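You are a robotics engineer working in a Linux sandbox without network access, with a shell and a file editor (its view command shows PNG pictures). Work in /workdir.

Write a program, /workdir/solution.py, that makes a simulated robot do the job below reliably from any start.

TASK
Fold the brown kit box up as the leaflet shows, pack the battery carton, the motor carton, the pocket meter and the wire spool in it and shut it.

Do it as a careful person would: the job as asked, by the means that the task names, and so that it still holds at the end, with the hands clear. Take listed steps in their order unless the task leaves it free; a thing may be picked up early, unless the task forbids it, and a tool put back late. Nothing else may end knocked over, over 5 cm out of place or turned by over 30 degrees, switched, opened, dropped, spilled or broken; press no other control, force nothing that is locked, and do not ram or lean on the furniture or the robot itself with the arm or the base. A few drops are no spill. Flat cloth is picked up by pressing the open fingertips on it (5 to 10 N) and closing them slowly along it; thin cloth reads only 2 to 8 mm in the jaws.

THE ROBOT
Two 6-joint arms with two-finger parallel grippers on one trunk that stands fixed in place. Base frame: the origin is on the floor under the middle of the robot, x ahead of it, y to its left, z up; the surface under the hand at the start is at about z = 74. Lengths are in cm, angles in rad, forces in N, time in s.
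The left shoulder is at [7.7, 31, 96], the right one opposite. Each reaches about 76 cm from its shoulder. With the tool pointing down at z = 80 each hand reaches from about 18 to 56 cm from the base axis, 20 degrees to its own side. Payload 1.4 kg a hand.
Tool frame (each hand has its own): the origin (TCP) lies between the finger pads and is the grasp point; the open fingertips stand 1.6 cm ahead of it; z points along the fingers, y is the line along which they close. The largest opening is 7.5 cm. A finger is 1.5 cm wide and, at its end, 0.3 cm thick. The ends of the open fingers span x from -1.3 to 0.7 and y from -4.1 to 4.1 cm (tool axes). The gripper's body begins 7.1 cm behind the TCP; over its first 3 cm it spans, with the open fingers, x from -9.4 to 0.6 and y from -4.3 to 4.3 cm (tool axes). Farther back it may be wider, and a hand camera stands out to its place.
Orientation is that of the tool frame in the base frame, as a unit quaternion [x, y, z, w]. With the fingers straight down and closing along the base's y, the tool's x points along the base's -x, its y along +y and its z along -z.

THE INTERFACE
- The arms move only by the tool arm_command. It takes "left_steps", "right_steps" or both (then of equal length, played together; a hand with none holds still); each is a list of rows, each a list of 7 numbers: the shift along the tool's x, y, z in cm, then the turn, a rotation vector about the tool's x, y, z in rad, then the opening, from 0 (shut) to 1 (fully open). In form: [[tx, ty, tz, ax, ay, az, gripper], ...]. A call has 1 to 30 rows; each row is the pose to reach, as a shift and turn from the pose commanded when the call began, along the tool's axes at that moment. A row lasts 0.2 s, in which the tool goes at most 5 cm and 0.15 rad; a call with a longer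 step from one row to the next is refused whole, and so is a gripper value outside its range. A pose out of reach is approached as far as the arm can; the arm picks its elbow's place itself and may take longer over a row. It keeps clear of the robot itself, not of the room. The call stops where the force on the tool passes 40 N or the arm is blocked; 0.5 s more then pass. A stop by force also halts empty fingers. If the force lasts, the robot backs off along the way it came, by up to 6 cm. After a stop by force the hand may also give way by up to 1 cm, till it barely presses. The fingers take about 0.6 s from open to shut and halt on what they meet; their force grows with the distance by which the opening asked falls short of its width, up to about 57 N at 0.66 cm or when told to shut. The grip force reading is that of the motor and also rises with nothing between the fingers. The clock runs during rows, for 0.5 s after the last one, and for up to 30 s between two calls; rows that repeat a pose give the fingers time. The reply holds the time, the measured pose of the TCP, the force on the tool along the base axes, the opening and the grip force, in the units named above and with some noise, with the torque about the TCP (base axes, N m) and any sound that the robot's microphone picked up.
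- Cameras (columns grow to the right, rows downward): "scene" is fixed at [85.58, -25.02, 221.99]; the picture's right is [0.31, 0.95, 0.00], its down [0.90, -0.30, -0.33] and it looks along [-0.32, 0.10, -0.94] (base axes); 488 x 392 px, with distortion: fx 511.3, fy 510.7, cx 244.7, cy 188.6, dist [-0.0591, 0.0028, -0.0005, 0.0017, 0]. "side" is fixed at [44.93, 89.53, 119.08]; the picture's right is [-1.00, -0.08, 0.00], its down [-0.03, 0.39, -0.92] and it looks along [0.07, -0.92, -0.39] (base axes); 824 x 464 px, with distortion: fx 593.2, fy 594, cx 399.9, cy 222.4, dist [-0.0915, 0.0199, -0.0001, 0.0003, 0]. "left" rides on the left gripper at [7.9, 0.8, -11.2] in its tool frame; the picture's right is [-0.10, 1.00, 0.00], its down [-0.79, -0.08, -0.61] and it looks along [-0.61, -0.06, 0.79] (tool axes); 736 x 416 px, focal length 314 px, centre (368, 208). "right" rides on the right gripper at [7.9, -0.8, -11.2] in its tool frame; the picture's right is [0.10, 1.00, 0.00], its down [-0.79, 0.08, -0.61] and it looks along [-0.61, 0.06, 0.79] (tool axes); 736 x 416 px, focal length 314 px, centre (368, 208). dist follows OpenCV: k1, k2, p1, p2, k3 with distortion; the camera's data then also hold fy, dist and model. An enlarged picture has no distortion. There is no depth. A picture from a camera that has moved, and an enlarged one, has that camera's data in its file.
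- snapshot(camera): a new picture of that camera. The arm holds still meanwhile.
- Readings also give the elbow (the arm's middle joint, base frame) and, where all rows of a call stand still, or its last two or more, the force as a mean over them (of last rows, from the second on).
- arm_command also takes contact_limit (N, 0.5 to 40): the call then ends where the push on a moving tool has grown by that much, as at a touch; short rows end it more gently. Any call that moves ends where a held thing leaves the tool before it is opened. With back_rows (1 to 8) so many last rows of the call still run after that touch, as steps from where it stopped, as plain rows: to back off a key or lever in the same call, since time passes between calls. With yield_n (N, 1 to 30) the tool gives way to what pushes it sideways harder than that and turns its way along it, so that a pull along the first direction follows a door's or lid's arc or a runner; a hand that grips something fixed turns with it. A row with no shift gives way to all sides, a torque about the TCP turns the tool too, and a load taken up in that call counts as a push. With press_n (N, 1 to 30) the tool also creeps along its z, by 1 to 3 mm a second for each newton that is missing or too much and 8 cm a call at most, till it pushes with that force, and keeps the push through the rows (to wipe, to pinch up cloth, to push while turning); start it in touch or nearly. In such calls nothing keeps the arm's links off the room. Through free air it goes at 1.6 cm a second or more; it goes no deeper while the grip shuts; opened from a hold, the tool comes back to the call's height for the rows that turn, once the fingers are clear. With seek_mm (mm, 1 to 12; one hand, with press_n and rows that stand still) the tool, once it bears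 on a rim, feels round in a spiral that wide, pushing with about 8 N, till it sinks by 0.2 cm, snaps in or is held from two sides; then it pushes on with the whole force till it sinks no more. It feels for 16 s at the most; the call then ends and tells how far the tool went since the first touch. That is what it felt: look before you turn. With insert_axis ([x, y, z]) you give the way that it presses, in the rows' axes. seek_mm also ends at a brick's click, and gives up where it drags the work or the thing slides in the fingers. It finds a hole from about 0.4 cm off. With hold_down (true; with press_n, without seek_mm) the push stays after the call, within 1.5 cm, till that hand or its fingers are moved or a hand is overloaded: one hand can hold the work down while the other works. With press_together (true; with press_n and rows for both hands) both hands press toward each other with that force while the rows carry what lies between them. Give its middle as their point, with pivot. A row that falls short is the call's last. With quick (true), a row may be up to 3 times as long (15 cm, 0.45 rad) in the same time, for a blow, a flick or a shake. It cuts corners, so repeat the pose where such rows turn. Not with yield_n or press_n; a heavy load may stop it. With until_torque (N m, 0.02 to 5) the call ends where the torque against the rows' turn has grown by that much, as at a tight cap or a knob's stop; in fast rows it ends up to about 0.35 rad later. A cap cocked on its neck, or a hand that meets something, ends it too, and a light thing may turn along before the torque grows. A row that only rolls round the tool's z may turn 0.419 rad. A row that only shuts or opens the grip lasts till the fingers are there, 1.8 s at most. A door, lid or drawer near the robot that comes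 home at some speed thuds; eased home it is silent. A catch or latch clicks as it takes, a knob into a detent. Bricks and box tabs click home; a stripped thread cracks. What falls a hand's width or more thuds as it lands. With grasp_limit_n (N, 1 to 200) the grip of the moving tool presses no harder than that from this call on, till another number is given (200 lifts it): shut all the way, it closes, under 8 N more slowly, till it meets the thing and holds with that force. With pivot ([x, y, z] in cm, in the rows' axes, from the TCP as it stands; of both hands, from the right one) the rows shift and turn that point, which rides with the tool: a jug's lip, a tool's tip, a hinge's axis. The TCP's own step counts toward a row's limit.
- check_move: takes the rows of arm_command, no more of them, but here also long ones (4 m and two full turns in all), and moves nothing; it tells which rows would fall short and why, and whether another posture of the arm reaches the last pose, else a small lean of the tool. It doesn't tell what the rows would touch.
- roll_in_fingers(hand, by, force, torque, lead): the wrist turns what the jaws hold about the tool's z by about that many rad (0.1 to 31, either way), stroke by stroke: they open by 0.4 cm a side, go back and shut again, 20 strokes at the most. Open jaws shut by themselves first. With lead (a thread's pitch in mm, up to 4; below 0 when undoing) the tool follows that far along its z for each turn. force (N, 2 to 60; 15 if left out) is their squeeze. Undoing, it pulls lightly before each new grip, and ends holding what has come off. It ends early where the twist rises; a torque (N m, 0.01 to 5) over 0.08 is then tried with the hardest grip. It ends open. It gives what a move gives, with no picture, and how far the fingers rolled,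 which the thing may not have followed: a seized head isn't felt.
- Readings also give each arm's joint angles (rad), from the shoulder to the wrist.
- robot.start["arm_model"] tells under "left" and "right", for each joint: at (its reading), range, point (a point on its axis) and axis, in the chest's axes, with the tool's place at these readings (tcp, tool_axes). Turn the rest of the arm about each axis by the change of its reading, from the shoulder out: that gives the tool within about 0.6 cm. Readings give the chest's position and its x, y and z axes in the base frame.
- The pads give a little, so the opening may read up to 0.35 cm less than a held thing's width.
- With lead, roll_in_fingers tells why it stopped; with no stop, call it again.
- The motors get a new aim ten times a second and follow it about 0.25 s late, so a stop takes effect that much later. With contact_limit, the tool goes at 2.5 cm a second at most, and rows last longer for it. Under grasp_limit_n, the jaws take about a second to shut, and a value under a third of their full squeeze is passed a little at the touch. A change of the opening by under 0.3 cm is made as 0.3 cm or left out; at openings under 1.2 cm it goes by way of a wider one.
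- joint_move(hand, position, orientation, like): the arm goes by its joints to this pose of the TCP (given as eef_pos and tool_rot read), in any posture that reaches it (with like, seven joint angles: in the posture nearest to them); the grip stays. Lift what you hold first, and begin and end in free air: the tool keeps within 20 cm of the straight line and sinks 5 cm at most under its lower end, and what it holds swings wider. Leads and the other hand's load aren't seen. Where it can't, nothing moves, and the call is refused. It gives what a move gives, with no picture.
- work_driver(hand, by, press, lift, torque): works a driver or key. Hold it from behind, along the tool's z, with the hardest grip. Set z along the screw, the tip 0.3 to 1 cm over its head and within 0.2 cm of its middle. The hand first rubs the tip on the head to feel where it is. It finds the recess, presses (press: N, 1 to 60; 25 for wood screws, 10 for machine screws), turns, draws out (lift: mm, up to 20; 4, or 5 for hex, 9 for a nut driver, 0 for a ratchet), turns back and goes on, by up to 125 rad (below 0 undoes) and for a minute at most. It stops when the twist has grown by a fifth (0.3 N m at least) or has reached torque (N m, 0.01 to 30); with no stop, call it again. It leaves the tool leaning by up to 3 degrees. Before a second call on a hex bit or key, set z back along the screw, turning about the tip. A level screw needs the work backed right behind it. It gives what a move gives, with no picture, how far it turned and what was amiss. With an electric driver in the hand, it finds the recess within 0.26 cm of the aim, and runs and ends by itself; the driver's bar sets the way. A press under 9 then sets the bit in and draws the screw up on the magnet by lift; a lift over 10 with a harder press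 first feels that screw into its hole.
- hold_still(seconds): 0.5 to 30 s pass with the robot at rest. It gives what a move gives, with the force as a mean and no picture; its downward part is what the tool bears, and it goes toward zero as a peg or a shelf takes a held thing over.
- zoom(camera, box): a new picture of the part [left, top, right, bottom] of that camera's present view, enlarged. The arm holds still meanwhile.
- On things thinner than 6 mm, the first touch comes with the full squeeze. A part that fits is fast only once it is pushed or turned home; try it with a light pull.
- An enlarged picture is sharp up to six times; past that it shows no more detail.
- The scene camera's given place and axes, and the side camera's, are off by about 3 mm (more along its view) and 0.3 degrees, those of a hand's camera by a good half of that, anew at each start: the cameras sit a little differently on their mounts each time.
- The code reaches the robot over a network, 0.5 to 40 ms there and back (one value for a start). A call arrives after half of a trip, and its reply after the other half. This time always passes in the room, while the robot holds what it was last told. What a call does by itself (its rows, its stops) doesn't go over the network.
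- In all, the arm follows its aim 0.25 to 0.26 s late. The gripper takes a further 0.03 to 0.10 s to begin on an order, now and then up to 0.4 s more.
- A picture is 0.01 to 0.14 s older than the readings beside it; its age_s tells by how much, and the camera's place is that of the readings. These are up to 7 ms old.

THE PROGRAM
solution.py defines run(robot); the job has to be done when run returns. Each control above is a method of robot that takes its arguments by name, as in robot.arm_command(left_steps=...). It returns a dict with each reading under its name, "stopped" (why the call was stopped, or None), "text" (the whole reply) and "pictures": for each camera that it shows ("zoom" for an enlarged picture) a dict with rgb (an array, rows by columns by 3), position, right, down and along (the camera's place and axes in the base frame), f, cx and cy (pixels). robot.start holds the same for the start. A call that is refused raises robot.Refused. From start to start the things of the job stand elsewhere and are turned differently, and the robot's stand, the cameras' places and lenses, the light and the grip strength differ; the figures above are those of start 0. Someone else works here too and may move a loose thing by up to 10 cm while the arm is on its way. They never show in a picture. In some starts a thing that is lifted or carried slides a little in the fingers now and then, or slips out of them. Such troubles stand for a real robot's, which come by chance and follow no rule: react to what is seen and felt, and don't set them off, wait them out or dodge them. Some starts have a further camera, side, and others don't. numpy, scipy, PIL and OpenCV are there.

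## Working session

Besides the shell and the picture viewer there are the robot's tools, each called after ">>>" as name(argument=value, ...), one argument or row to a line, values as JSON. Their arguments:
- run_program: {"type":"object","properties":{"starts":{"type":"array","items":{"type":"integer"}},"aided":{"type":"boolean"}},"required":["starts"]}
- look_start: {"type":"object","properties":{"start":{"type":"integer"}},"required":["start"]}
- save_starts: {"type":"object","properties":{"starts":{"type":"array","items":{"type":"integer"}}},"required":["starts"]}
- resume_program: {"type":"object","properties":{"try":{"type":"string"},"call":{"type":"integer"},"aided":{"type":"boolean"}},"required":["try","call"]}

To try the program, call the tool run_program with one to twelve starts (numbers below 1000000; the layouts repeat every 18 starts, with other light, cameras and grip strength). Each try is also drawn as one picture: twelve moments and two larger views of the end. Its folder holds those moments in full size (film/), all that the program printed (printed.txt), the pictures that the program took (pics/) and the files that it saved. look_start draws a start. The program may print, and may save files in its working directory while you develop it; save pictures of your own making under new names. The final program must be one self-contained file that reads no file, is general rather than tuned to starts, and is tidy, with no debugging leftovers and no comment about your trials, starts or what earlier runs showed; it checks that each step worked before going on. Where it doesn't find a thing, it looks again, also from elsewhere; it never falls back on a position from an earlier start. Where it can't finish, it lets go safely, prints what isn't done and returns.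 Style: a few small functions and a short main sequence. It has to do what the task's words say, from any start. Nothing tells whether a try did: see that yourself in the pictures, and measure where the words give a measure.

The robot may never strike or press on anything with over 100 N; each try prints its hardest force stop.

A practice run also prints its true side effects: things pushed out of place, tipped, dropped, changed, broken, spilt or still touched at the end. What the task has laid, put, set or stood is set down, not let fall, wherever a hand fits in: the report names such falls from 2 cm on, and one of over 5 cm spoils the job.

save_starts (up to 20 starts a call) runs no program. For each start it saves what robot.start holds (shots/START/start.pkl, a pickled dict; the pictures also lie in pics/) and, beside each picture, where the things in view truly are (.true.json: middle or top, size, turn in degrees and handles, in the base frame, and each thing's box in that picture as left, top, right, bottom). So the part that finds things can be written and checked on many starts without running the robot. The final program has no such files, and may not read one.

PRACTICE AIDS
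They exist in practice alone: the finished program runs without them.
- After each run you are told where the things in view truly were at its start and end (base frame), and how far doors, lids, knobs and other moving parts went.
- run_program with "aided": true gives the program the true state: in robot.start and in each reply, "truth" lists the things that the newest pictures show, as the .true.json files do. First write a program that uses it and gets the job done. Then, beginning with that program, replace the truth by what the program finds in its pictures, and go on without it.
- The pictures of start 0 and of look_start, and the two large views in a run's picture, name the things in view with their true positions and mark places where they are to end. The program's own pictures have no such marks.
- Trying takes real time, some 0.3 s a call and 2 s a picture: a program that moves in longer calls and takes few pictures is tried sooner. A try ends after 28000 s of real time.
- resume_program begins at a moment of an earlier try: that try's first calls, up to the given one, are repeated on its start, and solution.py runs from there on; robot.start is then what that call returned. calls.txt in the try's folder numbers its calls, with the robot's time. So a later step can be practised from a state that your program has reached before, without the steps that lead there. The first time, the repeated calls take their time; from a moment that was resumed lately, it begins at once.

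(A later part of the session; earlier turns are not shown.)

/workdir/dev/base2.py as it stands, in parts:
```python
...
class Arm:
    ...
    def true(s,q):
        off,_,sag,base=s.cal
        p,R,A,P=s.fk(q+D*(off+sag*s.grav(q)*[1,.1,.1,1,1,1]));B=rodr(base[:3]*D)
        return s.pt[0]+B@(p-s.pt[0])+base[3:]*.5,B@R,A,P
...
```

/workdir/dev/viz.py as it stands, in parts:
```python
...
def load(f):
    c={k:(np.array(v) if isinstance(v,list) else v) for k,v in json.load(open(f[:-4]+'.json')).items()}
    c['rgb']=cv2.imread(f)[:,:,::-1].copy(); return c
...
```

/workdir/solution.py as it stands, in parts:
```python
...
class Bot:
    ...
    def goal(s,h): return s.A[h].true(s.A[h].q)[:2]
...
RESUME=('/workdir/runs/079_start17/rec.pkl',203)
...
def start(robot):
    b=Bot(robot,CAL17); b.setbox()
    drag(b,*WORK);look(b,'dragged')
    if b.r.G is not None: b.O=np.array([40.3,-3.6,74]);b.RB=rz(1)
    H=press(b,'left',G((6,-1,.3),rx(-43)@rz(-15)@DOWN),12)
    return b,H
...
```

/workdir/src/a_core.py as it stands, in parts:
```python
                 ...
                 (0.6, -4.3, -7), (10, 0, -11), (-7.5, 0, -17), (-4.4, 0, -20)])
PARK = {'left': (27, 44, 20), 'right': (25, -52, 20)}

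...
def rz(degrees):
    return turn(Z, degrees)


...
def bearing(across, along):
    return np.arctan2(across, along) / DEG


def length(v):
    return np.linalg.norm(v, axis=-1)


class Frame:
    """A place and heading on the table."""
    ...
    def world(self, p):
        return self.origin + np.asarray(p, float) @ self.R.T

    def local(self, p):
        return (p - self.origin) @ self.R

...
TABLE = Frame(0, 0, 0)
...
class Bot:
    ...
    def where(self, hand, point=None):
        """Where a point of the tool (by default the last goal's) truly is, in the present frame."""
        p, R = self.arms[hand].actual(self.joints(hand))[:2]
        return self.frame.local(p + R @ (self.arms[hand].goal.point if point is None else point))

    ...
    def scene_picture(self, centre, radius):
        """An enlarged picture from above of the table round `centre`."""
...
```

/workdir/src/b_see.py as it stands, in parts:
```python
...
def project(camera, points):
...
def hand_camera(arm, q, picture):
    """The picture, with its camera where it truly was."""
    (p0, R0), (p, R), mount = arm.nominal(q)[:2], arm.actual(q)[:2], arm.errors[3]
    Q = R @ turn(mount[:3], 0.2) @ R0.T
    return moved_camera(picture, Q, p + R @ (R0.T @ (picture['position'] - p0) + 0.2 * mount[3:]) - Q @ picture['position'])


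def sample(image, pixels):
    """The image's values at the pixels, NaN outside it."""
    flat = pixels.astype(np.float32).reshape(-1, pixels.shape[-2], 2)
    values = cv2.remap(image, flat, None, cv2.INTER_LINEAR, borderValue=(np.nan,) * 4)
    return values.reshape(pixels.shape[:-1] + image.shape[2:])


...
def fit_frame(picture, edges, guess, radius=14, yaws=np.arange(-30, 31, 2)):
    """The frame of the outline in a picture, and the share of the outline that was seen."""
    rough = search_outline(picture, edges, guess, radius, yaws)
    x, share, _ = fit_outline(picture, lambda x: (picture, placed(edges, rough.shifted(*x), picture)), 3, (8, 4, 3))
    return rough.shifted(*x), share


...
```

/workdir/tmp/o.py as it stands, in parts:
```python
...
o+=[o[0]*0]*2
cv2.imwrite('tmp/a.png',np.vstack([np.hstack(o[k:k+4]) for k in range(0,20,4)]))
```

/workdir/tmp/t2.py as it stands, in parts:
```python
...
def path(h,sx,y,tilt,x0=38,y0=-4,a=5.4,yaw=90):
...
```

```bash
cd /workdir; cat dev/base2.py; cat dev/cals.py; ls runs | tail -3; ls runs/$(ls runs | tail -1); python3 -c "
import json;d=json.load(open('shots/17/pics/000_scene.true.json'));
for t in d['things']: print(json.dumps(t)[:420])
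print([k for k in d if k!='things'])"
```

```text
import json, pickle
import numpy as np, cv2
from scipy.spatial.transform import Rotation as Rot
np.set_printoptions(precision=2, suppress=True, linewidth=200)
D=np.pi/180
DOWN=np.diag([-1.,1,-1])
J=[0,1,3,4,5,6]
def rodr(v): return cv2.Rodrigues(np.asarray(v,float))[0]
def rvec(R): return Rot.from_matrix(R).as_rotvec()
def rx(d): return rodr([d*D,0,0])
def ry(d): return rodr([0,d*D,0])
def rz(d): return rodr([0,0,d*D])
def project(c,P):
    d=np.atleast_2d(P)-c['position']; x=d@c['right']/(d@c['along']); y=d@c['down']/(d@c['along'])
    if 'dist' in c:
        k1,k2,p1,p2,k3=c['dist']; r2=x*x+y*y; s=1+k1*r2+k2*r2**2+k3*r2**3
        x,y=x*s+2*p1*x*y+p2*(r2+2*x*x),y*s+p1*(r2+2*y*y)+2*p2*x*y
    return np.c_[c['cx']+c['f']*x,c['cy']+c.get('fy',c['f'])*y]
class Arm:
    def __init__(s,model,h,cal):
        m=model[h]; s.h=h; C=np.array([0,0,96.])
        s.at=np.array(m['at'])[J]; s.lim=np.array(m['range'])[J]
        s.pt=np.array(m['point'])[J]+C; s.ax=np.array(m['axis'])[J]; s.ax/=np.linalg.norm(s.ax,axis=1)[:,None]
        s.p0=np.array(m['tcp'])+C; s.R0=Rot.from_matrix(np.array(m['tool_axes']).T).as_matrix()
        s.cal=np.array(cal); s.q=s.at.copy(); s.g=1.
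    def fk(s,q):
        R=np.eye(3);t=np.zeros(3);A=[];P=[]
        for a,p,d in zip(s.ax,s.pt,q-s.at):
            A.append(R@a);P.append(R@p+t)
            Q=rodr(a*d); t=t+R@(p-Q@p); R=R@Q
        return R@s.p0+t,R@s.R0,np.array(A),np.array(P)
    def grav(s,q):
        p,R,A,P=s.fk(q)
        cs=np.array([(P[1]+P[2])/2,(P[2]+P[3])/2,(P[3]+P[4])/2,p+R@[-4.4,0,-10]]);t=np.zeros(6)
        for c,m,f in zip(cs,[1.47,.98,.5,1.],[2,3,4,6]):
            d=(c-P[:f])/100; t[:f]+=9.81*m*(A[:f,1]*d[:,0]-A[:f,0]*d[:,1])
        return t
    def true(s,q):
        off,_,sag,base=s.cal
        p,R,A,P=s.fk(q+D*(off+sag*s.grav(q)*[1,.1,.1,1,1,1]));B=rodr(base[:3]*D)
        return s.pt[0]+B@(p-s.pt[0])+base[3:]*.5,B@R,A,P
    def ik(s,p,R,q,it=30):
        for _ in range(it):
            a,B,A,P=s.true(q); e=np.r_[p-a,20*rvec(R@B.T)]
            if np.abs(e).max()<4e-3: break
            Jm=np.vstack([np.cross(A,a-P).T,20*A.T]); d=np.linalg.solve(Jm.T@Jm+.5*np.eye(6),Jm.T@e)
            q=np.clip(q+d*min(1,.4/np.abs(d).max()),s.lim[:,0]+.02,s.lim[:,1]-.02)
        return q,np.linalg.norm(e)
K=np.array([80,80,80,10,10,10.])
TIP=np.array([.1,0,1.8])
class G:
    """goal: tool point `off` at p (box frame), rotation R (box frame), opening g, force F on the world"""
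    def __init__(s,p,R,g=0,F=(0,0,0),off=TIP,M=(0,0,0)): s.p=np.array(p,float);s.R=R;s.g=g;s.F=np.array(F,float);s.off=np.array(off,float);s.M=np.array(M,float)
    def but(s,**k): o=G(s.p,s.R,s.g,s.F,s.off,s.M);o.__dict__.update({a:np.array(v,float) for a,v in k.items()});return o
    def by(s,*d,**k): return s.but(p=s.p+d,**k)
class Bot:
    chunk=30
    def __init__(s,robot,cal,model=None):
        s.r=robot; s.last=robot.start; s.cams=robot.start['pictures']; s.log=open('log.txt','w'); s.T={}
        s.A={h:Arm(model or robot.start['arm_model'],h,c) for h,c in zip(('right','left'),cal)}
        for A in s.A.values(): A.qc=A.q.copy();A.F=np.zeros(3);A.M=np.zeros(3);A.off=TIP
    def say(s,*a):
        if s.r.live(): print('#%d'%(len(s.r.rec)-1),*a,file=s.log,flush=True)
    def goal(s,h): return s.A[h].true(s.A[h].q)[:2]
    def pose(s,h): return s.A[h].true(np.array(s.last[h+'_joint angles'])[J])[:2]
    def cur(s,h,off=None):
        A=s.A[h];off=A.off if off is None else off;p,R=s.goal(h); return G((p+R@off-s.O)@s.RB,s.RB.T@R,A.g,A.F@s.RB,off,(A.M+np.cross(R@(A.off-off),A.F))@s.RB)
    def line(s,h,goals,v,w):
        a=s.cur(h,goals[0].off);out=[]
        for b in goals:
            d=a.R@(b.off-a.off);a=G(a.p+d,a.R,a.g,a.F,b.off,a.M-np.cross(d,a.F));rv=rvec(a.R.T@b.R)
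            n=int(np.ceil(max(1,np.linalg.norm(b.p-a.p)/(v*.2),np.linalg.norm(rv)/(w*.2),np.linalg.norm(b.F-a.F)/4)))
            out+=[G(a.p+(b.p-a.p)*t,a.R@rodr(rv*t),a.g+(b.g-a.g)*t,a.F+(b.F-a.F)*t,b.off,a.M+(b.M-a.M)*t) for t in np.arange(1,n+1)/n];a=b
        return out
    def move(s,v=15,w=0.6,hold=0,opts={},**goals):
        P={h:s.line(h,g if isinstance(g,list) else [g],v,w) for h,g in goals.items()};n=max(map(len,P.values()))
        P={h:[p[min(len(p)-1,int(np.ceil((k+1)*len(p)/n))-1)] for k in range(n+hold)] for h,p in P.items()}
        return s.play(P,opts)
    def play(s,paths,opts={}):
        seq={h:[np.r_[s.A[h].qc,s.A[h].g]] for h in paths}
        for gs in zip(*paths.values()):
            new={};n=1
            for h,g in zip(paths,gs):
                A=s.A[h];R=s.RB@g.R;t=s.O+s.RB@g.p
                A.q,e=A.ik(t-R@g.off,R,A.q);A.g=float(g.g);A.F=s.RB@g.F;A.M=s.RB@g.M;A.off=g.off
                if e>.3: raise RuntimeError(f'IK short {h} {e:.2f} {A.q} at {g.p}')
                _,_,ax,pt=A.true(A.q);new[h]=np.r_[A.q+(np.cross(ax,t-pt)@A.F+ax@A.M)/100/K,A.g]
                (p0,R0),(p,R)=A.fk(seq[h][-1][:6])[:2],A.fk(new[h][:6])[:2]
                n=max(n,int(np.ceil(max(np.linalg.norm(p-p0)/4.6,np.linalg.norm(rvec(R0.T@R))/.142))))
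            for h in paths: seq[h]+=list(np.linspace(seq[h][-1],new[h],n+1)[1:])
        far=max(np.linalg.norm(s.A[h].fk(s.A[h].q)[0]-s.A[h].fk(seq[h][-1][:6])[0]) for h in seq);N=s.chunk
        if far>9.3: s.say('FAR %.1f'%far)
        for a in range(1,len(seq[h]),N):
            kw={}
            for h,Q in seq.items():
                A=s.A[h];p0,R0=A.fk(A.qc)[:2];rows=[]
                for q in Q[a:a+N]:
                    A.qc=q[:6];p,R=A.fk(A.qc)[:2]; rows.append([*map(float,R0.T@(p-p0)),*map(float,rvec(R0.T@R)),float(np.clip(q[6],0,1))])
                kw[h+'_steps']=rows
            s.last=s.r.arm_command(**kw,**opts)
            ex=[l for l in s.last['text'].split('\n') if not l.startswith(('left_','right_','time_s','chest','left joints','right joints','stops so far')) and l]
            if ex or s.last['stopped']: s.say('!!',ex,s.last['stopped'])
            if s.last['stopped'] or 'out of reach' in s.last['text']:
                for h in paths: s.A[h].q=s.A[h].qc=np.array(s.last[h+'_joint angles'])[J]
                if 'left the tool' in str(s.last['stopped']):
                    k=max(0,a+int(s.last['stopped'].split()[3])-3);rest={}
                    for h,Q in seq.items(): rest[h]=Q[k:]
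                    return s.replay(rest,paths,opts)
                if not opts: raise RuntimeError('short')
                break
        return s.last
    def replay(s,rest,paths,opts):
        for h in paths:
            A=s.A[h];g=paths[h][-1];A.q=np.array(s.last[h+'_joint angles'])[J]
        return s.play({h:[p[-1]]*2 for h,p in paths.items()},opts)
    def truth(s): return {t['name'].replace('brown kit box ','').replace('brown kit ',''):t for t in s.last.get('truth',[])}
    def ang(s,n): return s.truth().get(n,{'now':-9})['now']
    def rep(s,tag,*hs):
        T=s.truth();s.seen=getattr(s,'seen',{});N={n:t for n,t in T.items() if 'now' in t and abs(t['now']-s.seen.get(n,0))>1.5};s.seen.update({n:t['now'] for n,t in N.items()})
        if 'lid' in T and 'box' in T:
            d=(np.array(T['lid']['pivot'])-T['box']['centre'])@rz(T['box']['yaw']+180);tag+=' b~%.0f'%np.degrees(np.arctan2(d[2],-d[1]-9.15))
        o=tag+' '+' '.join('%s=%.0f'%(''.join(w[0] for w in n.split()).upper()+('g' if 'wing' in n else ''),t['now']) for n,t in sorted(N.items()))
        if 'box' in T: d=np.round((T['box']['centre']-s.O)@s.RB-[0,0,.1],1);o+=' B%.1f,%.1f,%.1f y%.0f t%s'%(*d,T['box']['yaw']%360-180,T['box']['tilt']) if abs(d).max()>.15 or T['box']['tilt'] else ''
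        for h in hs:
            p,R=s.pose(h);c=s.cur(h);t=(p+R@c.off-s.O)@s.RB; o+=' |%s %.1f,%.1f,%.2f e%.1f,%.1f,%.1f F%.0f,%.0f,%.0f'%(h[0],*t,*(t-c.p),*np.array(s.last[h+'_contact_force'])@s.RB)
        s.say(o)
    def zoom(s,cam,P,half):
        c=s.cams[cam]; u,v=project(c,P)[0]; H,W=c['rgb'].shape[:2]
        a=half*c['f']/((np.array(P)-c['position'])@c['along']); e=a*H/W
        u=np.clip(u,a,W-a);v=np.clip(v,e,H-e)
        return s.r.zoom(camera=cam,box=[int(u-a),int(v-e),int(u+a),int(v+e)])['pictures']['zoom']
    def setbox(s):
        if s.r.G is not None and hasattr(s,'O'): return
        b=s.truth()['box'];s.O=np.array([*b['centre'][:2],74.]);s.RB=rz(b['yaw']+180)
CAL14= [[[-0.19, 0.422, 0.752, 0.074, -0.127, 0.772], [0.081, -0.444, -0.046, -0.586, 0.832, -0.624], [-0.0, 0.438, -0.153, 0.665, 0.606, -0.006], [-0.054, -1.422, -0.175, 0.783, 0.124, 0.051]], [[0.307, -0.325, 0.421, -0.09, 0.821, -0.974], [-0.766, -0.468, 0.074, 0.181, 0.496, 0.631], [0.0, 0.489, 0.248, 0.485, 0.33, 0.009], [0.087, -0.942, -0.192, 0.675, 0.032, -0.473]]]
CAL17= [[[0.472, -0.526, 0.866, -2.848, 1.508, 1.716], [-1.061, -0.766, 0.318, 0.85, 0.053, -0.423], [-0.0, 0.771, -0.323, 0.545, 0.673, 0.011], [-0.055, -1.067, 0.443, -0.919, -0.406, 0.184]], [[-0.404, 0.84, -0.12, 3.181, -2.541, 6.245], [0.229, -1.734, -1.132, -0.359, -0.47, -0.119], [0.0, 0.031, 1.0, 0.426, 0.602, 0.019], [0.312, -0.809, 0.409, 2.332, 1.415, -0.083]]]
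CAL2= [[[-0.177, -0.439, 0.497, -2.462, -1.001, -0.147], [-0.378, 0.503, -0.19, -0.356, 0.635, 0.314], [0.0, 0.679, -0.401, 0.821, 0.51, 0.001], [-0.033, -0.878, -0.145, -1.663, 0.058, 0.105]], [[0.271, 0.156, -0.084, 1.655, 1.562, -1.222], [0.445, -0.402, 0.249, -0.466, -0.111, 1.119], [-0.0, 0.221, 1.044, 0.573, 0.626, 0.002], [0.119, -0.909, -0.278, 1.855, -0.41, -0.797]]]
078_start17
079_start17
080_start17
calls.txt
film
film.png
log.txt
pics
printed.txt
rec.pkl
solution.py
{"name": "brown kit box", "centre": [40.8, 5.0, 74.1], "size": [17.3, 18.3, 0.3], "yaw": -178.0, "tilt": 0, "foot_top_z": [74.0, 74.3], "box": [169, 187, 266, 265]}
{"name": "battery carton", "centre": [63.6, 24.4, 74.8], "size": [5.9, 5.2, 1.6], "yaw": -121.0, "tilt": 0, "foot_top_z": [74.0, 75.6], "box": [159, 107, 190, 138]}
{"name": "brown kit box inside", "top": [40.9, 4.9, 74.3], "size": [14.6, 14.6], "yaw": -178.0}
{"name": "motor carton", "centre": [29.4, 28.1, 75.1], "size": [5.5, 3.2, 2.2], "yaw": -89.0, "tilt": 0, "foot_top_z": [74.0, 76.2], "box": [93, 236, 122, 258]}
{"name": "pocket meter", "centre": [60.7, 7.6, 75.0], "size": [6.2, 3.4, 2.0], "yaw": 176.0, "tilt": 0, "foot_top_z": [74.0, 76.0], "box": [224, 138, 246, 167]}
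{"name": "wire spool", "centre": [37.8, 31.6, 75.0], "size": [4.2, 4.2, 2.1], "yaw": 59.0, "tilt": 0, "foot_top_z": [74.0, 76.1], "box": [106, 200, 115, 219]}
{"name": "brown kit box right back ear", "centre": [30.1, -6.8, 74.1], "handles": [[30.6, -8.8, 74.1]], "moves": "turns", "axis": [-1.0, -0.03, 0.0], "pivot": [30.0, -4.1, 74.1], "now": 0.0, "shut_open": [90.0, 0.0]}
{"name": "brown kit box right side", "centre": [29.8, 4.7, 74.1], "moves": "turns", "axis": [-0.03, 1.0, 0.0], "pivot": [32.2, 4.8, 74.1], "now": 0.0, "shut_open": [90.0, 0.0], "box": [163, 257, 216, 293]}
{"name": "brown kit box right front ear", "centre": [29.5, 16.5, 74.1], "handles": [[29.8, 18.8, 74.1]], "moves": "turns", "axis": [1.0, 0.03, 0.0], "pivot": [29.5, 13.5, 74.1], "now": -0.0, "shut_open": [90.0, 0.0], "box": [141, 251, 170, 276]}
{"name": "brown kit box inner wall", "centre": [40.4, 22.0, 74.1], "handles": [[40.3, 23.6, 74.1]], "moves": "turns", "axis": [1.0, 0.03, 0.0], "pivot": [40.4, 19.7, 74.1], "now": 0.0, "shut_open": [90.0, 0.0], "box": [130, 178, 171, 248]}
{"name": "brown kit box wall top", "centre": [40.5, 19.3, 74.1], "moves": "turns", "axis": [1.0, 0.03, 0.0], "pivot": [40.5, 19.0, 74.1], "now": -0.0, "shut_open": [90.0, 0.0], "box": [148, 183, 173, 249]}
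{"name": "brown kit box front wall", "centre": [40.5, 16.6, 74.1], "moves": "turns", "axis": [1.0, 0.03, 0.0], "pivot": [40.6, 14.2, 74.1], "now": -0.0, "shut_open": [90.0, 0.0], "box": [149, 182, 193, 256]}
{"name": "brown kit box back wall", "centre": [41.2, -6.5, 74.1], "moves": "turns", "axis": [-1.0, -0.03, 0.0], "pivot": [41.1, -4.1, 74.1], "now": -0.0, "shut_open": [90.0, 0.0], "box": [255, 209, 286, 262]}
{"name": "brown kit box right lid wing", "centre": [31.4, -18.2, 74.1], "handles": [[30.1, -19.3, 74.1]], "moves": "turns", "axis": [-0.03, 1.0, 0.0], "pivot": [33.3, -17.8, 74.1], "now": 0.0, "shut_open": [90.0, 0.0], "box": [275, 286, 337, 320]}
{"name": "brown kit box lid", "centre": [41.5, -17.6, 74.1], "moves": "turns", "axis": [-1.0, -0.03, 0.0], "pivot": [41.2, -8.9, 74.1], "now": 0.0, "shut_open": [90.0, 0.0], "box": [273, 215, 357, 305]}
{"name": "brown kit box left front ear", "centre": [51.6, 17.1, 74.1], "handles": [[50.5, 19.3, 74.1]], "moves": "turns", "axis": [1.0, 0.03, 0.0], "pivot": [51.7, 14.1, 74.1], "now": -0.0, "shut_open": [90.0, 0.0], "box": [171, 166, 199, 187]}
['time_s']
```

```bash
cd /workdir; cat > dev/h.py <<'EOF'


# ================================================================ dev harness
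import pickle, sys, time, traceback
np.set_printoptions(precision=2, suppress=True, linewidth=200)
LOG = None
def say(*a): print(*a, file=LOG, flush=True)
class Rec:
    def __init__(s, robot, start, n):
        s.r, s.start, s.n, s.Refused, s.T, s.seen, s.now = robot, start, n, robot.Refused, {}, {}, {}
        s.note(robot.start)
    def note(s, r):
        if r.get('truth'):
            s.now = {t['name'].replace('brown kit box ', '').replace('brown kit ', ''): t for t in r['truth']}; s.T.update(s.now)
        s.time = r.get('time_s', 0)
    def __getattr__(s, name):
        def f(**k):
            s.n += 1; r = getattr(s.r, name)(**k); s.note(r)
            ex = [l[:150] for l in r['text'].split('\n') if l and not l.startswith(('left_', 'right_', 'time_s', 'chest', 'left joints', 'right joints', 'stops so far'))] if name == 'arm_command' else []
            if ex or r.get('stopped'): say('#%d !!' % s.n, ex, r.get('stopped'))
            return r
        return f
def caller():
    f = [x for x in traceback.extract_stack() if x.name not in ('play', 'move', 'swing', 'hop', 'rise', 'caller', 'report', '_play', '_wait', 'wait', 'halted', 'settle', '_scene', '_hand', 'keep', 'park')]
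    return '%s.%s:%d' % (f[-2].name[:9], f[-1].name[:12], f[-1].lineno)
def true_box(bot):
    t = bot.robot.T['box']; return Frame(*t['centre'][:2], t['yaw'] % 360 - 180)
def report(bot, hands, tag=''):
    R = bot.robot; T = R.now; o = '#%d %s %s' % (R.n, caller(), tag)
    N = {n: t['now'] for n, t in T.items() if 'now' in t and abs(t['now'] - R.seen.get(n, 0)) > 1.9}; R.seen.update(N)
    o += ' '.join('%s=%.0f' % (''.join(w[0] for w in n.split()).upper() + ('g' if 'wing' in n else ''), v) for n, v in sorted(N.items()))
    if 'box' in T:
        t = T['box']; d = bot.box.local(np.array(t['centre'])) - (0, 0, .1); dy = true_box(bot).yaw - bot.box.yaw
        if 'lid' in T and T['lid']['pivot'][2] > 74.3:
            v = true_box(bot).local(np.array(T['lid']['pivot'])); o += ' b~%.0f' % bearing(v[2] - d[2] - .14, -v[1] - 9.15)
        if abs(d).max() > .17 or abs(dy) > 1.2 or t['tilt']: o += ' B%.1f,%.1f,%.1f y%.0f t%s' % (*d, dy, t['tilt'])
    for n, t in T.items():
        if n.split()[-1] in ('carton', 'meter', 'spool'):
            c = np.r_[t['centre'], t['tilt'] / 10]
            if n in R.seen and length(c - R.seen[n]) > .25: o += ' %s@%.1f,%.1f,%.1f y%.0f t%s' % (n[:4], *bot.frame.local(c[:3]), t['yaw'], t['tilt']); R.seen[n] = c
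            R.seen.setdefault(n, c)
    for h in hands:
        w = bot.where(h); o += ' |%s g%.2f %.1f,%.1f,%.1f e%.1f,%.1f,%.1f F%.0f,%.0f,%.0f' % (h[0], bot.gap(h), *w, *(w - bot.goal(h).p), *np.array(bot.reading[h + '_contact_force']) @ bot.frame.R)
    say(o.replace('-0.0', '0').replace('0.0,', '0,').replace('-0,', '0,') if 0 else o.replace('-0.0', '0.0'))
_P, _W, _S, _H = Bot.play, Bot.wait, Bot.scene_picture, Bot.hand_picture
def _play(bot, paths, grip=None):
    try: return _P(bot, paths, grip)
    finally: report(bot, paths)
def _wait(bot, s): _W(bot, s); report(bot, [], 'wait ')
PICS = []
def keep(bot, pic, kind):
    PICS.append(dict(kind=kind, n=bot.robot.n, tag=caller(), stage=bot.robot.stage, box=(bot.box.x, bot.box.y, bot.box.yaw), truth=dict(bot.robot.T), fresh=list(bot.robot.now),
                     cam={k: v for k, v in pic.items() if k != 'rgb'}, png=cv2.imencode('.png', pic['rgb'])[1]))
    return pic
def _scene(bot, *a): return keep(bot, _S(bot, *a), 'scene')
def _hand(bot, h): return keep(bot, _H(bot, h), h)
Bot.play, Bot.wait, Bot.scene_picture, Bot.hand_picture = _play, _wait, _scene, _hand
def freeze(v):
    if isinstance(v, dict): return {k: freeze(x) for k, x in v.items()}
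    if type(v).__name__ in ('Arm', 'Frame', 'Goal', 'Item'): return ('!', type(v).__name__, freeze(vars(v)))
    return v
def thaw(v):
    if isinstance(v, dict): return {k: thaw(x) for k, x in v.items()}
    if isinstance(v, tuple) and len(v) == 3 and isinstance(v[0], str) and v[0] == '!':
        o = object.__new__(globals()[v[1]]); vars(o).update(thaw(v[2])); return o
    return v
def run(robot):
    global LOG
    LOG = open('log.txt', 'w'); saved, first = {}, 0; names = [s.__name__ for s in STEPS]
    if RESUME:
        import glob
        key = lambda r: np.array(r['right_eef_pos'] + r['left_eef_pos'])
        old = min((pickle.load(open(f, 'rb')) for t in RESUME[0].split(',') for f in glob.glob('/workdir/runs/%s_*/stages.pkl' % t)),
                  key=lambda o: length(key(o[RESUME[1]]['state']['reading']) - key(robot.start)) + abs(o[RESUME[1]]['state']['reading']['time_s'] - robot.start['time_s']))
        first = names.index(RESUME[1]); o = old[RESUME[1]]; saved = old
        R = Rec(robot, old['start'], o['n']); R.T = {**o['T'], **R.T}; bot = Bot(R); vars(bot).update(thaw(o['state']))
    else:
        R = Rec(robot, robot.start, 0); bot = Bot(R); saved['start'] = {k: v for k, v in robot.start.items() if k != 'pictures'}
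        saved['start']['pictures'] = {k: dict(v) for k, v in robot.start['pictures'].items()}
    try:
        for step in STEPS[first:]:
            R.stage = step.__name__
            state = freeze({k: v for k, v in vars(bot).items() if k != 'robot'}); state['reading'] = {k: v for k, v in bot.reading.items() if k != 'pictures'}
            saved[R.stage] = pickle.loads(pickle.dumps(dict(n=R.n, T=R.T, state=state)))
            say('== %s call %d t=%.0f' % (R.stage, R.n, R.time))
            if R.stage == STOP: break
            step(bot)
        else: say('== DONE call %d t=%.0f' % (R.n, R.time))
    except Exception as e:
        say('== FAIL', R.stage, repr(e), '' if isinstance(e, Trouble) else traceback.format_exc()[-700:], [(f.name, f.lineno) for f in traceback.extract_tb(e.__traceback__)][1:])
    finally:
        say('== END', ' '.join('%s=%.0f' % (''.join(w[0] for w in n.split()).upper() + ('g' if 'wing' in n else ''), t['now']) for n, t in sorted(R.T.items()) if 'now' in t))
        pickle.dump(saved, open('stages.pkl', 'wb')); pickle.dump(PICS, open('pics.pkl', 'wb'))
EOF
cat > B <<'EOF'
#!/bin/bash
# B final | B [STOP [TRIES STAGE]]  (X=extra file)
cd /workdir
python3 - "$@" <<'PY'
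import sys,glob,os
a=sys.argv[1:]
s='\n\n\n'.join(open(f).read().strip('\n') for f in sorted(glob.glob('src/*.py')))+'\n'
open('dev/lib.py','w').write(s)
if a[:1]!=['final']:
    s+='\nSTOP=%r\nRESUME=%r\n'%(a[0] if a else None,tuple(a[1:3]) or None)+open('dev/h.py').read()
    if os.environ.get('X'): s+=open('dev/'+os.environ['X']+'.py').read()
open('solution.py','w').write(s)
if len(a)>2:
    import pickle
    for t in a[1].split(','):
        for f in glob.glob('runs/%s_*/stages.pkl'%t): print(f.split('/')[1],pickle.load(open(f,'rb'))[a[2]]['n'])
PY
python3 -c "import runpy;runpy.run_path('/workdir/solution.py')"; python3 -m pyflakes solution.py 2>/dev/null | head
EOF
chmod +x B
cat > src/f_main.py <<'EOF'
STEPS = [calibrate]
EOF
./B; cat > dev/t1.py <<'EOF'
import sys,pickle,json,time;sys.path.insert(0,'/workdir/dev')
from lib import *
for s in range(18):
    st=pickle.load(open(f'/workdir/shots/{s}/start.pkl','rb'));T={t['name']:t for t in json.load(open(f'/workdir/shots/{s}/pics/000_scene.true.json'))['things']}
    t=time.time();f,share=fit_frame(st['pictures']['scene'],FLAT,Frame(42,-10,0),32,np.arange(-60,61,2));b=T['brown kit box']
    print(s,'%.2f %.2f %.1f share %.2f t%.1f'%(f.x-b['centre'][0],f.y-b['centre'][1],f.yaw-(b['yaw']%360-180),share,time.time()-t),'side' in st['pictures'])
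EOF
python3 dev/t1.py
```

```text
0 -0.80 0.36 -0.4 share 0.86 t0.3 True
1 -0.47 0.53 0.0 share 0.84 t0.3 True
2 0.06 1.01 0.3 share 0.74 t0.3 True
3 0.40 -0.03 0.7 share 1.00 t0.3 True
4 -0.04 -1.00 0.2 share 0.80 t0.3 True
5 -0.10 0.28 0.1 share 0.88 t0.3 True
6 -0.80 -0.98 -0.1 share 0.88 t0.3 True
7 -0.03 0.23 -0.4 share 0.81 t0.3 True
8 -0.26 -0.39 -0.7 share 0.94 t0.3 True
9 -0.48 -0.10 0.1 share 0.87 t0.3 True
10 -0.15 -0.14 0.1 share 0.88 t0.3 True
11 -0.01 -0.81 -0.3 share 0.88 t0.3 True
12 0.32 0.38 0.2 share 0.69 t0.3 True
13 -0.33 -0.72 0.5 share 0.92 t0.3 True
14 -0.70 0.08 0.5 share 0.91 t0.3 True
15 0.19 -0.49 0.3 share 0.96 t0.3 True
16 -0.40 -0.33 -0.1 share 0.86 t0.3 True
17 0.33 0.66 -0.5 share 0.85 t0.3 True
```

```bash
cd /workdir; cat > dev/t2.py <<'EOF'
import sys,pickle,json,time;sys.path.insert(0,'/workdir/dev')
from lib import *
o=[]
for s in range(18):
    st=pickle.load(open(f'/workdir/shots/{s}/start.pkl','rb'));c=st['pictures']['scene']
    x,y=np.meshgrid(np.arange(14,80,.25),np.arange(50,-22,-.25));P=np.stack([x,y,0*x+74.5],-1)
    im=np.nan_to_num(sample(c['rgb'].astype(np.float32),project(c,P))).astype(np.uint8)[...,::-1].copy()
    cv2.putText(im,str(s),(3,14),0,.5,(0,255,255),1);o.append(im)
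cv2.imwrite('tmp/a.png',np.vstack([np.hstack(o[k:k+6]) for k in range(0,18,6)]))
EOF
python3 dev/t2.py
```

```text
(no output)
```

View /workdir/tmp/a.png

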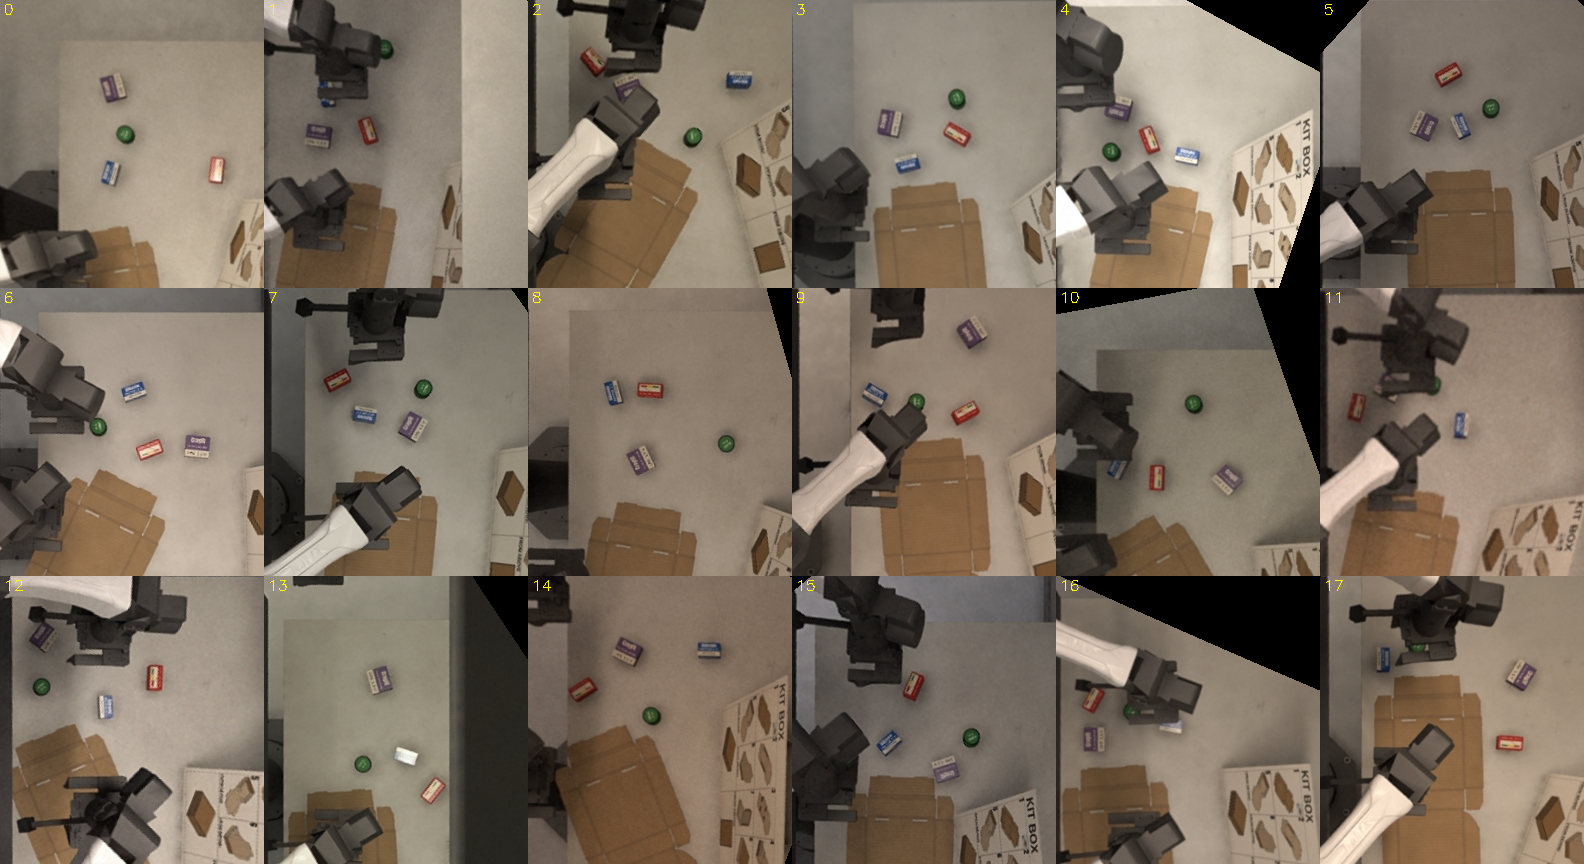

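```bash
cd /workdir; cat > dev/t3.py <<'EOF'
import sys,pickle,json,time;sys.path.insert(0,'/workdir/dev')
from lib import *
np.set_printoptions(precision=0,suppress=True,linewidth=200)
for s in range(18):
    st=pickle.load(open(f'/workdir/shots/{s}/start.pkl','rb'));c=st['pictures']['scene']
    T={}
    for k in st['pictures']: T.update({t['name']:t for t in json.load(open(f'/workdir/shots/{s}/pics/000_{k}.true.json'))['things']})
    print(s,c['position'],'%.0f'%c['f'],np.array(st['left_eef_pos']),np.array(st['right_eef_pos']),*[np.array(T[n]['centre'][:2]) if n in T else '-' for n in('battery carton','motor carton','pocket meter','wire spool')],[n for n in T if 'kit' not in n and n.split()[-1] not in('carton','meter','spool')])
EOF
python3 dev/t3.py
```

```text
0 [ 86. -25. 222.] 511 [27. 45. 98.] [ 36. -17.  95.] [43. 28.] [42.  6.] [69.  7.] [46. 16.] []
1 [ 73. -22. 215.] 511 [37. 22. 95.] [32. -8. 95.] [28. 16.] [31. 26.] [41. 17.] [45. 37.] []
2 [ 25. -28. 182.] 358 [32. 23. 95.] [27. -2. 95.] [39. 27.] [66. 28.] [30. 33.] [55. 14.] []
3 [ 67. -27. 186.] 384 [31. 54. 95.] [32. -8. 95.] [38. 19.] [43.  9.] [55. 16.] [55. 25.] []
4 [ 57. -20. 177.] 412 [ 29.  17. 100.] [33. -7. 95.] [30. 24.] [47. 12.] [38. 16.] [28. 13.] []
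5 [ 52. -16. 190.] 438 [29. 56. 95.] [32. -8. 95.] [40. 18.] [49. 18.] [46. 31.] [57. 22.] []
6 [ 51.  -8. 188.] 419 [30. 15. 97.] [27. -6. 98.] [64. 11.] [48. 24.] [52. 10.] [39. 16.] []
7 [ 29. -11. 181.] 404 [34. 27. 95.] [32. -9. 95.] [51. 15.] [39. 18.] [32. 27.] [54. 24.] []
8 [ 67.   4. 193.] 459 [33. 52. 95.] [ 29. -16. 101.] [42.  7.] [36. 24.] [45. 25.] [64. 11.] []
9 [ 20. -39. 213.] 511 [33. 29. 95.] [27. -6. 99.] [59. 39.] [35. 23.] [58. 19.] [45. 21.] []
10 [ 66.  -9. 179.] 400 [32.  9. 95.] [ 29. -16.  99.] [57.  2.] [30.  5.] [40.  3.] [49. 21.] []
11 [ 27. -42. 217.] 438 [ 29.  16. 102.] [27. -5. 95.] [31. 26.] [49. 16.] [23. 21.] [42. 26.] []
12 [ 14.   6. 180.] 346 [28. 28. 95.] [27. -5. 99.] [25. 34.] [40. 17.] [52. 24.] [24. 22.] []
13 [ 47.  -1. 226.] 511 [27. 45. 99.] [ 31. -13.  95.] [43. 25.] [50.  6.] [56. -3.] [39.  4.] []
14 [ 74.  -9. 177.] 439 [ 32.  29. 103.] [27. -4. 99.] [40. 31.] [60. 31.] [28. 22.] [46. 15.] []
15 [ 53. -24. 179.] 371 [35. 19. 95.] [26. -7. 99.] [52.  2.] [38.  9.] [44. 23.] [58. 10.] []
16 [ 39.   5. 212.] 511 [35. 18. 95.] [ 31. -12. 100.] [24.  9.] [43. 13.] [24. 19.] [33. 16.] []
17 [ 23.  -7. 181.] 463 [31. 24. 95.] [27. -4. 95.] [64. 24.] [29. 28.] [61.  8.] [38. 32.] []
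```

```bash
cd /workdir; sed -i "s/PARK = {'left': (27, 44, 20)/PARK = {'left': (25, 51, 20)/" src/a_core.py
python3 - <<'EOF'
s=open('/workdir/dev/h.py').read()
s=s.replace("""        s.r, s.start, s.n, s.Refused, s.T, s.seen, s.now = robot, start, n, robot.Refused, {}, {}, {}
""","""        s.r, s.start, s.n, s.Refused, s.T, s.seen, s.now, s.W = robot, start, n, robot.Refused, {}, {}, {}, W
""").replace("def __init__(s, robot, start, n):","def __init__(s, robot, start, n, W=(0, (0, 0, 0))):")
s=s.replace("""for t in r['truth']}; s.T.update(s.now)
""","""for t in map(s.mine, r['truth'])}; s.T.update(s.now)
""")
s=s.replace("""    def __getattr__(s, name):""","""    def mine(s, t):
        t = dict(t)
        for k in ('centre', 'pivot'):
            if k in t: t[k] = rz(s.W[0]) @ t[k] + s.W[1]
        if 'yaw' in t: t['yaw'] += s.W[0]
        return t
    def align(s, box):
        t = s.T['box']; v = np.array(t['centre']) - s.T['lid flap']['pivot']; a = box.yaw - bearing(-v[0], v[1])
        s.W = a, (box.origin - rz(a) @ t['centre']) * (1, 1, 0); s.T = {n: s.mine(t) for n, t in s.T.items()}; s.seen = {}; say('world offset', box.origin - t['centre'], '%.2f' % a)
    def __getattr__(s, name):""")
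s=s.replace("R = Rec(robot, old['start'], o['n']);","R = Rec(robot, old['start'], o['n'], o['W']);").replace("dict(n=R.n, T=R.T, state=state)","dict(n=R.n, T=R.T, W=R.W, state=state)")
s=s.replace("            step(bot)\n","            step(bot)\n            if R.stage == 'calibrate' and R.T: R.align(bot.box); [say(h, a.errors.round(1).tolist()) for h, a in bot.arms.items()]\n")
open('/workdir/dev/h.py','w').write(s)
EOF
python3 -c "
import json;print([t['name'] for t in json.load(open('/workdir/shots/3/pics/000_scene.true.json'))['things']])"
cat > dev/x1.py <<'EOF'
def survey(bot):
    bot.scene_picture(TABLE.world((45,18,0)),27)
    for n in('battery carton','motor carton','pocket meter','wire spool'):
        if n in bot.robot.T: bot.scene_picture(np.array(bot.robot.T[n]['centre']),9)
STEPS=[calibrate,survey]
_F=fit_arm
def fit_arm(arm,views):
    t=time.time();_F(arm,views)
    e=[((project(hand_camera(arm, q, picture), points) - pixels) * normals).sum(1) for q, picture, (points, pixels, normals) in views]
    say('fit',len(views),'rms',np.array([np.sqrt((x**2).mean()) for x in e]).round(1),[len(x) for x in e][-4:],'%.1fs'%(time.time()-t))
EOF
X=x1 ./B
```

```text
['brown kit box', 'battery carton', 'brown kit box inside', 'motor carton', 'pocket meter', 'wire spool', 'brown kit box right front ear', 'brown kit box right side', 'brown kit box front wall', 'brown kit box wall top', 'brown kit box inner wall', 'brown kit box right back ear', 'brown kit box back wall', 'brown kit box left front ear', 'brown kit box left side', 'brown kit box right lid wing']
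```

>>> run_program(
  starts=[13,16],
  aided=true,
)

```text
start 13: the program ran to its end; ended at 158 s after 111 calls; force stops 0; side effects: none; picture: runs/081_start13/film.png
truly, at the start (base frame, cm): brown kit box middle [34.2, -22.4, 74.1], turned -177.0 degrees; battery carton middle [43.1, 24.6, 74.8], turned -74.0 degrees; brown kit box inside top [34.2, -22.5, 74.3], turned -177.0 degrees; motor carton middle [49.6, 5.6, 75.1], turned 162.0 degrees; pocket meter middle [56.4, -2.9, 75.0], turned 51.0 degrees; wire spool middle [39.0, 3.7, 75.0], turned 50.0 degrees; brown kit box front wall middle [33.5, -10.8, 74.1], turned to -0.0 degrees (shut 90.0, open 0.0); brown kit box wall top middle [33.4, -8.1, 74.1], turned to -0.0 degrees (shut 90.0, open 0.0); brown kit box inner wall middle [33.2, -5.4, 74.1], turned to 0.0 degrees (shut 90.0, open 0.0); brown kit box right front ear middle [22.5, -11.3, 74.1], turned to -0.0 degrees (shut 90.0, open 0.0); brown kit box right side middle [23.2, -23.0, 74.1], turned to 0.0 degrees (shut 90.0, open 0.0); brown kit box left front ear middle [44.6, -10.0, 74.1], turned to -0.0 degrees (shut 90.0, open 0.0); brown kit box left side middle [45.3, -21.7, 74.1], turned to 0.0 degrees (shut 90.0, open 0.0); brown kit box back wall middle [34.9, -33.9, 74.1], turned to -0.0 degrees (shut 90.0, open 0.0); brown kit box right back ear middle [23.9, -34.5, 74.1], turned to 0.0 degrees (shut 90.0, open 0.0); brown kit box left back ear middle [45.9, -33.2, 74.1], turned to 0.0 degrees (shut 90.0, open 0.0)
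truly, at the end (base frame, cm): brown kit box middle [34.2, -22.4, 74.1], turned -177.0 degrees; battery carton middle [43.1, 24.6, 74.8], turned -74.0 degrees; brown kit box inside top [34.2, -22.5, 74.3], turned -177.0 degrees; motor carton middle [49.6, 5.6, 75.1], turned 162.0 degrees; pocket meter middle [56.4, -2.9, 75.0], turned 51.0 degrees; wire spool middle [39.0, 3.7, 75.0], turned 50.0 degrees; brown kit box right lid wing middle [25.5, -45.9, 74.1], turned to 0.0 degrees (shut 90.0, open 0.0); brown kit box lid flap middle [36.2, -55.5, 74.1], turned to 0.0 degrees (shut 90.0, open 0.0); brown kit box lid middle [35.6, -44.9, 74.1], turned to 0.0 degrees (shut 90.0, open 0.0); brown kit box right back ear middle [23.9, -34.5, 74.1], turned to 0.0 degrees (shut 90.0, open 0.0); brown kit box back wall middle [34.9, -33.9, 74.1], turned to -0.0 degrees (shut 90.0, open 0.0); brown kit box left lid wing middle [45.6, -44.7, 74.1], turned to 0.0 degrees (shut 90.0, open 0.0); brown kit box left back ear middle [45.9, -33.2, 74.1], turned to 0.0 degrees (shut 90.0, open 0.0); brown kit box right side middle [23.2, -23.0, 74.1], turned to 0.0 degrees (shut 90.0, open 0.0); brown kit box left side middle [45.3, -21.7, 74.1], turned to 0.0 degrees (shut 90.0, open 0.0)
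truly, parts that move: brown kit box front wall turns from 90 (shut) to 0 (open) degrees: -0 at the start, -0 to -0 on the way, -0 at the end; brown kit box wall top turns from 90 (shut) to 0 (open) degrees: -0 at the start, -0 to -0 on the way, -0 at the end; brown kit box inner wall turns from 90 (shut) to 0 (open) degrees: 0 at the start, 0 to 0 on the way, 0 at the end; brown kit box right front ear turns from 90 (shut) to 0 (open) degrees: -0 at the start, -0 to -0 on the way, -0 at the end; brown kit box right side turns from 90 (shut) to 0 (open) degrees: 0 at the start, 0 to 0 on the way, 0 at the end; brown kit box left front ear turns from 90 (shut) to 0 (open) degrees: -0 at the start, -0 to -0 on the way, -0 at the end; brown kit box left side turns from 90 (shut) to 0 (open) degrees: 0 at the start, 0 to 0 on the way, 0 at the end; brown kit box back wall turns from 90 (shut) to 0 (open) degrees: -0 at the start, -0 to -0 on the way, -0 at the end

start 16: the program ran to its end; ended at 157 s after 110 calls; force stops 0; side effects: none; picture: runs/081_start16/film.png
truly, at the start (base frame, cm): brown kit box middle [29.8, -16.7, 74.1], turned -176.0 degrees; battery carton middle [23.9, 9.4, 74.8], turned 91.0 degrees; brown kit box inside top [29.8, -16.9, 74.3], turned -176.0 degrees; motor carton middle [43.0, 13.0, 75.1], turned -10.0 degrees; pocket meter middle [23.7, 19.3, 75.0], turned 61.0 degrees; wire spool middle [33.2, 16.3, 75.0], turned -122.0 degrees; brown kit box front wall middle [29.0, -5.2, 74.1], turned to -0.0 degrees (shut 90.0, open 0.0); brown kit box wall top middle [28.8, -2.4, 74.1], turned to -0.0 degrees (shut 90.0, open 0.0); brown kit box inner wall middle [28.6, 0.3, 74.1], turned to 0.0 degrees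 (shut 90.0, open 0.0); brown kit box left side middle [40.9, -15.9, 74.1], turned to 0.0 degrees (shut 90.0, open 0.0); brown kit box left front ear middle [40.0, -4.2, 74.1], turned to -0.0 degrees (shut 90.0, open 0.0); brown kit box right side middle [18.8, -17.5, 74.1], turned to 0.0 degrees (shut 90.0, open 0.0); brown kit box right front ear middle [18.0, -5.8, 74.1], turned to -0.0 degrees (shut 90.0, open 0.0); brown kit box back wall middle [30.6, -28.3, 74.1], turned to -0.0 degrees (shut 90.0, open 0.0); brown kit box left back ear middle [41.6, -27.4, 74.1], turned to 0.0 degrees (shut 90.0, open 0.0); brown kit box right back ear middle [19.6, -29.0, 74.1], turned to 0.0 degrees (shut 90.0, open 0.0)
truly, at the end (base frame, cm): brown kit box middle [29.8, -16.7, 74.1], turned -176.0 degrees; battery carton middle [23.9, 9.4, 74.8], turned 91.0 degrees; brown kit box inside top [29.8, -16.9, 74.3], turned -176.0 degrees; motor carton middle [43.0, 13.0, 75.1], turned -10.0 degrees; pocket meter middle [23.7, 19.3, 75.0], turned 61.0 degrees; wire spool middle [33.2, 16.3, 75.0], turned -122.0 degrees; brown kit box lid flap middle [32.1, -49.9, 74.1], turned to 0.0 degrees (shut 90.0, open 0.0); brown kit box right lid wing middle [21.4, -40.3, 74.1], turned to 0.0 degrees (shut 90.0, open 0.0); brown kit box lid middle [31.4, -39.3, 74.1], turned to 0.0 degrees (shut 90.0, open 0.0); brown kit box left lid wing middle [41.5, -38.9, 74.1], turned to 0.0 degrees (shut 90.0, open 0.0); brown kit box right back ear middle [19.6, -29.0, 74.1], turned to 0.0 degrees (shut 90.0, open 0.0); brown kit box back wall middle [30.6, -28.3, 74.1], turned to -0.0 degrees (shut 90.0, open 0.0); brown kit box left back ear middle [41.6, -27.4, 74.1], turned to 0.0 degrees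 (shut 90.0, open 0.0); brown kit box right side middle [18.8, -17.5, 74.1], turned to 0.0 degrees (shut 90.0, open 0.0); brown kit box left side middle [40.9, -15.9, 74.1], turned to 0.0 degrees (shut 90.0, open 0.0)
truly, parts that move: brown kit box front wall turns from 90 (shut) to 0 (open) degrees: -0 at the start, -0 to -0 on the way, -0 at the end; brown kit box wall top turns from 90 (shut) to 0 (open) degrees: -0 at the start, -0 to -0 on the way, -0 at the end; brown kit box inner wall turns from 90 (shut) to 0 (open) degrees: 0 at the start, 0 to 0 on the way, 0 at the end; brown kit box left side turns from 90 (shut) to 0 (open) degrees: 0 at the start, 0 to 0 on the way, 0 at the end; brown kit box left front ear turns from 90 (shut) to 0 (open) degrees: -0 at the start, -0 to -0 on the way, -0 at the end; brown kit box right side turns from 90 (shut) to 0 (open) degrees: 0 at the start, 0 to 0 on the way, 0 at the end; brown kit box right front ear turns from 90 (shut) to 0 (open) degrees: -0 at the start, -0 to -0 on the way, -0 at the end; brown kit box back wall turns from 90 (shut) to 0 (open) degrees: -0 at the start, -0 to -0 on the way, -0 at the end
```

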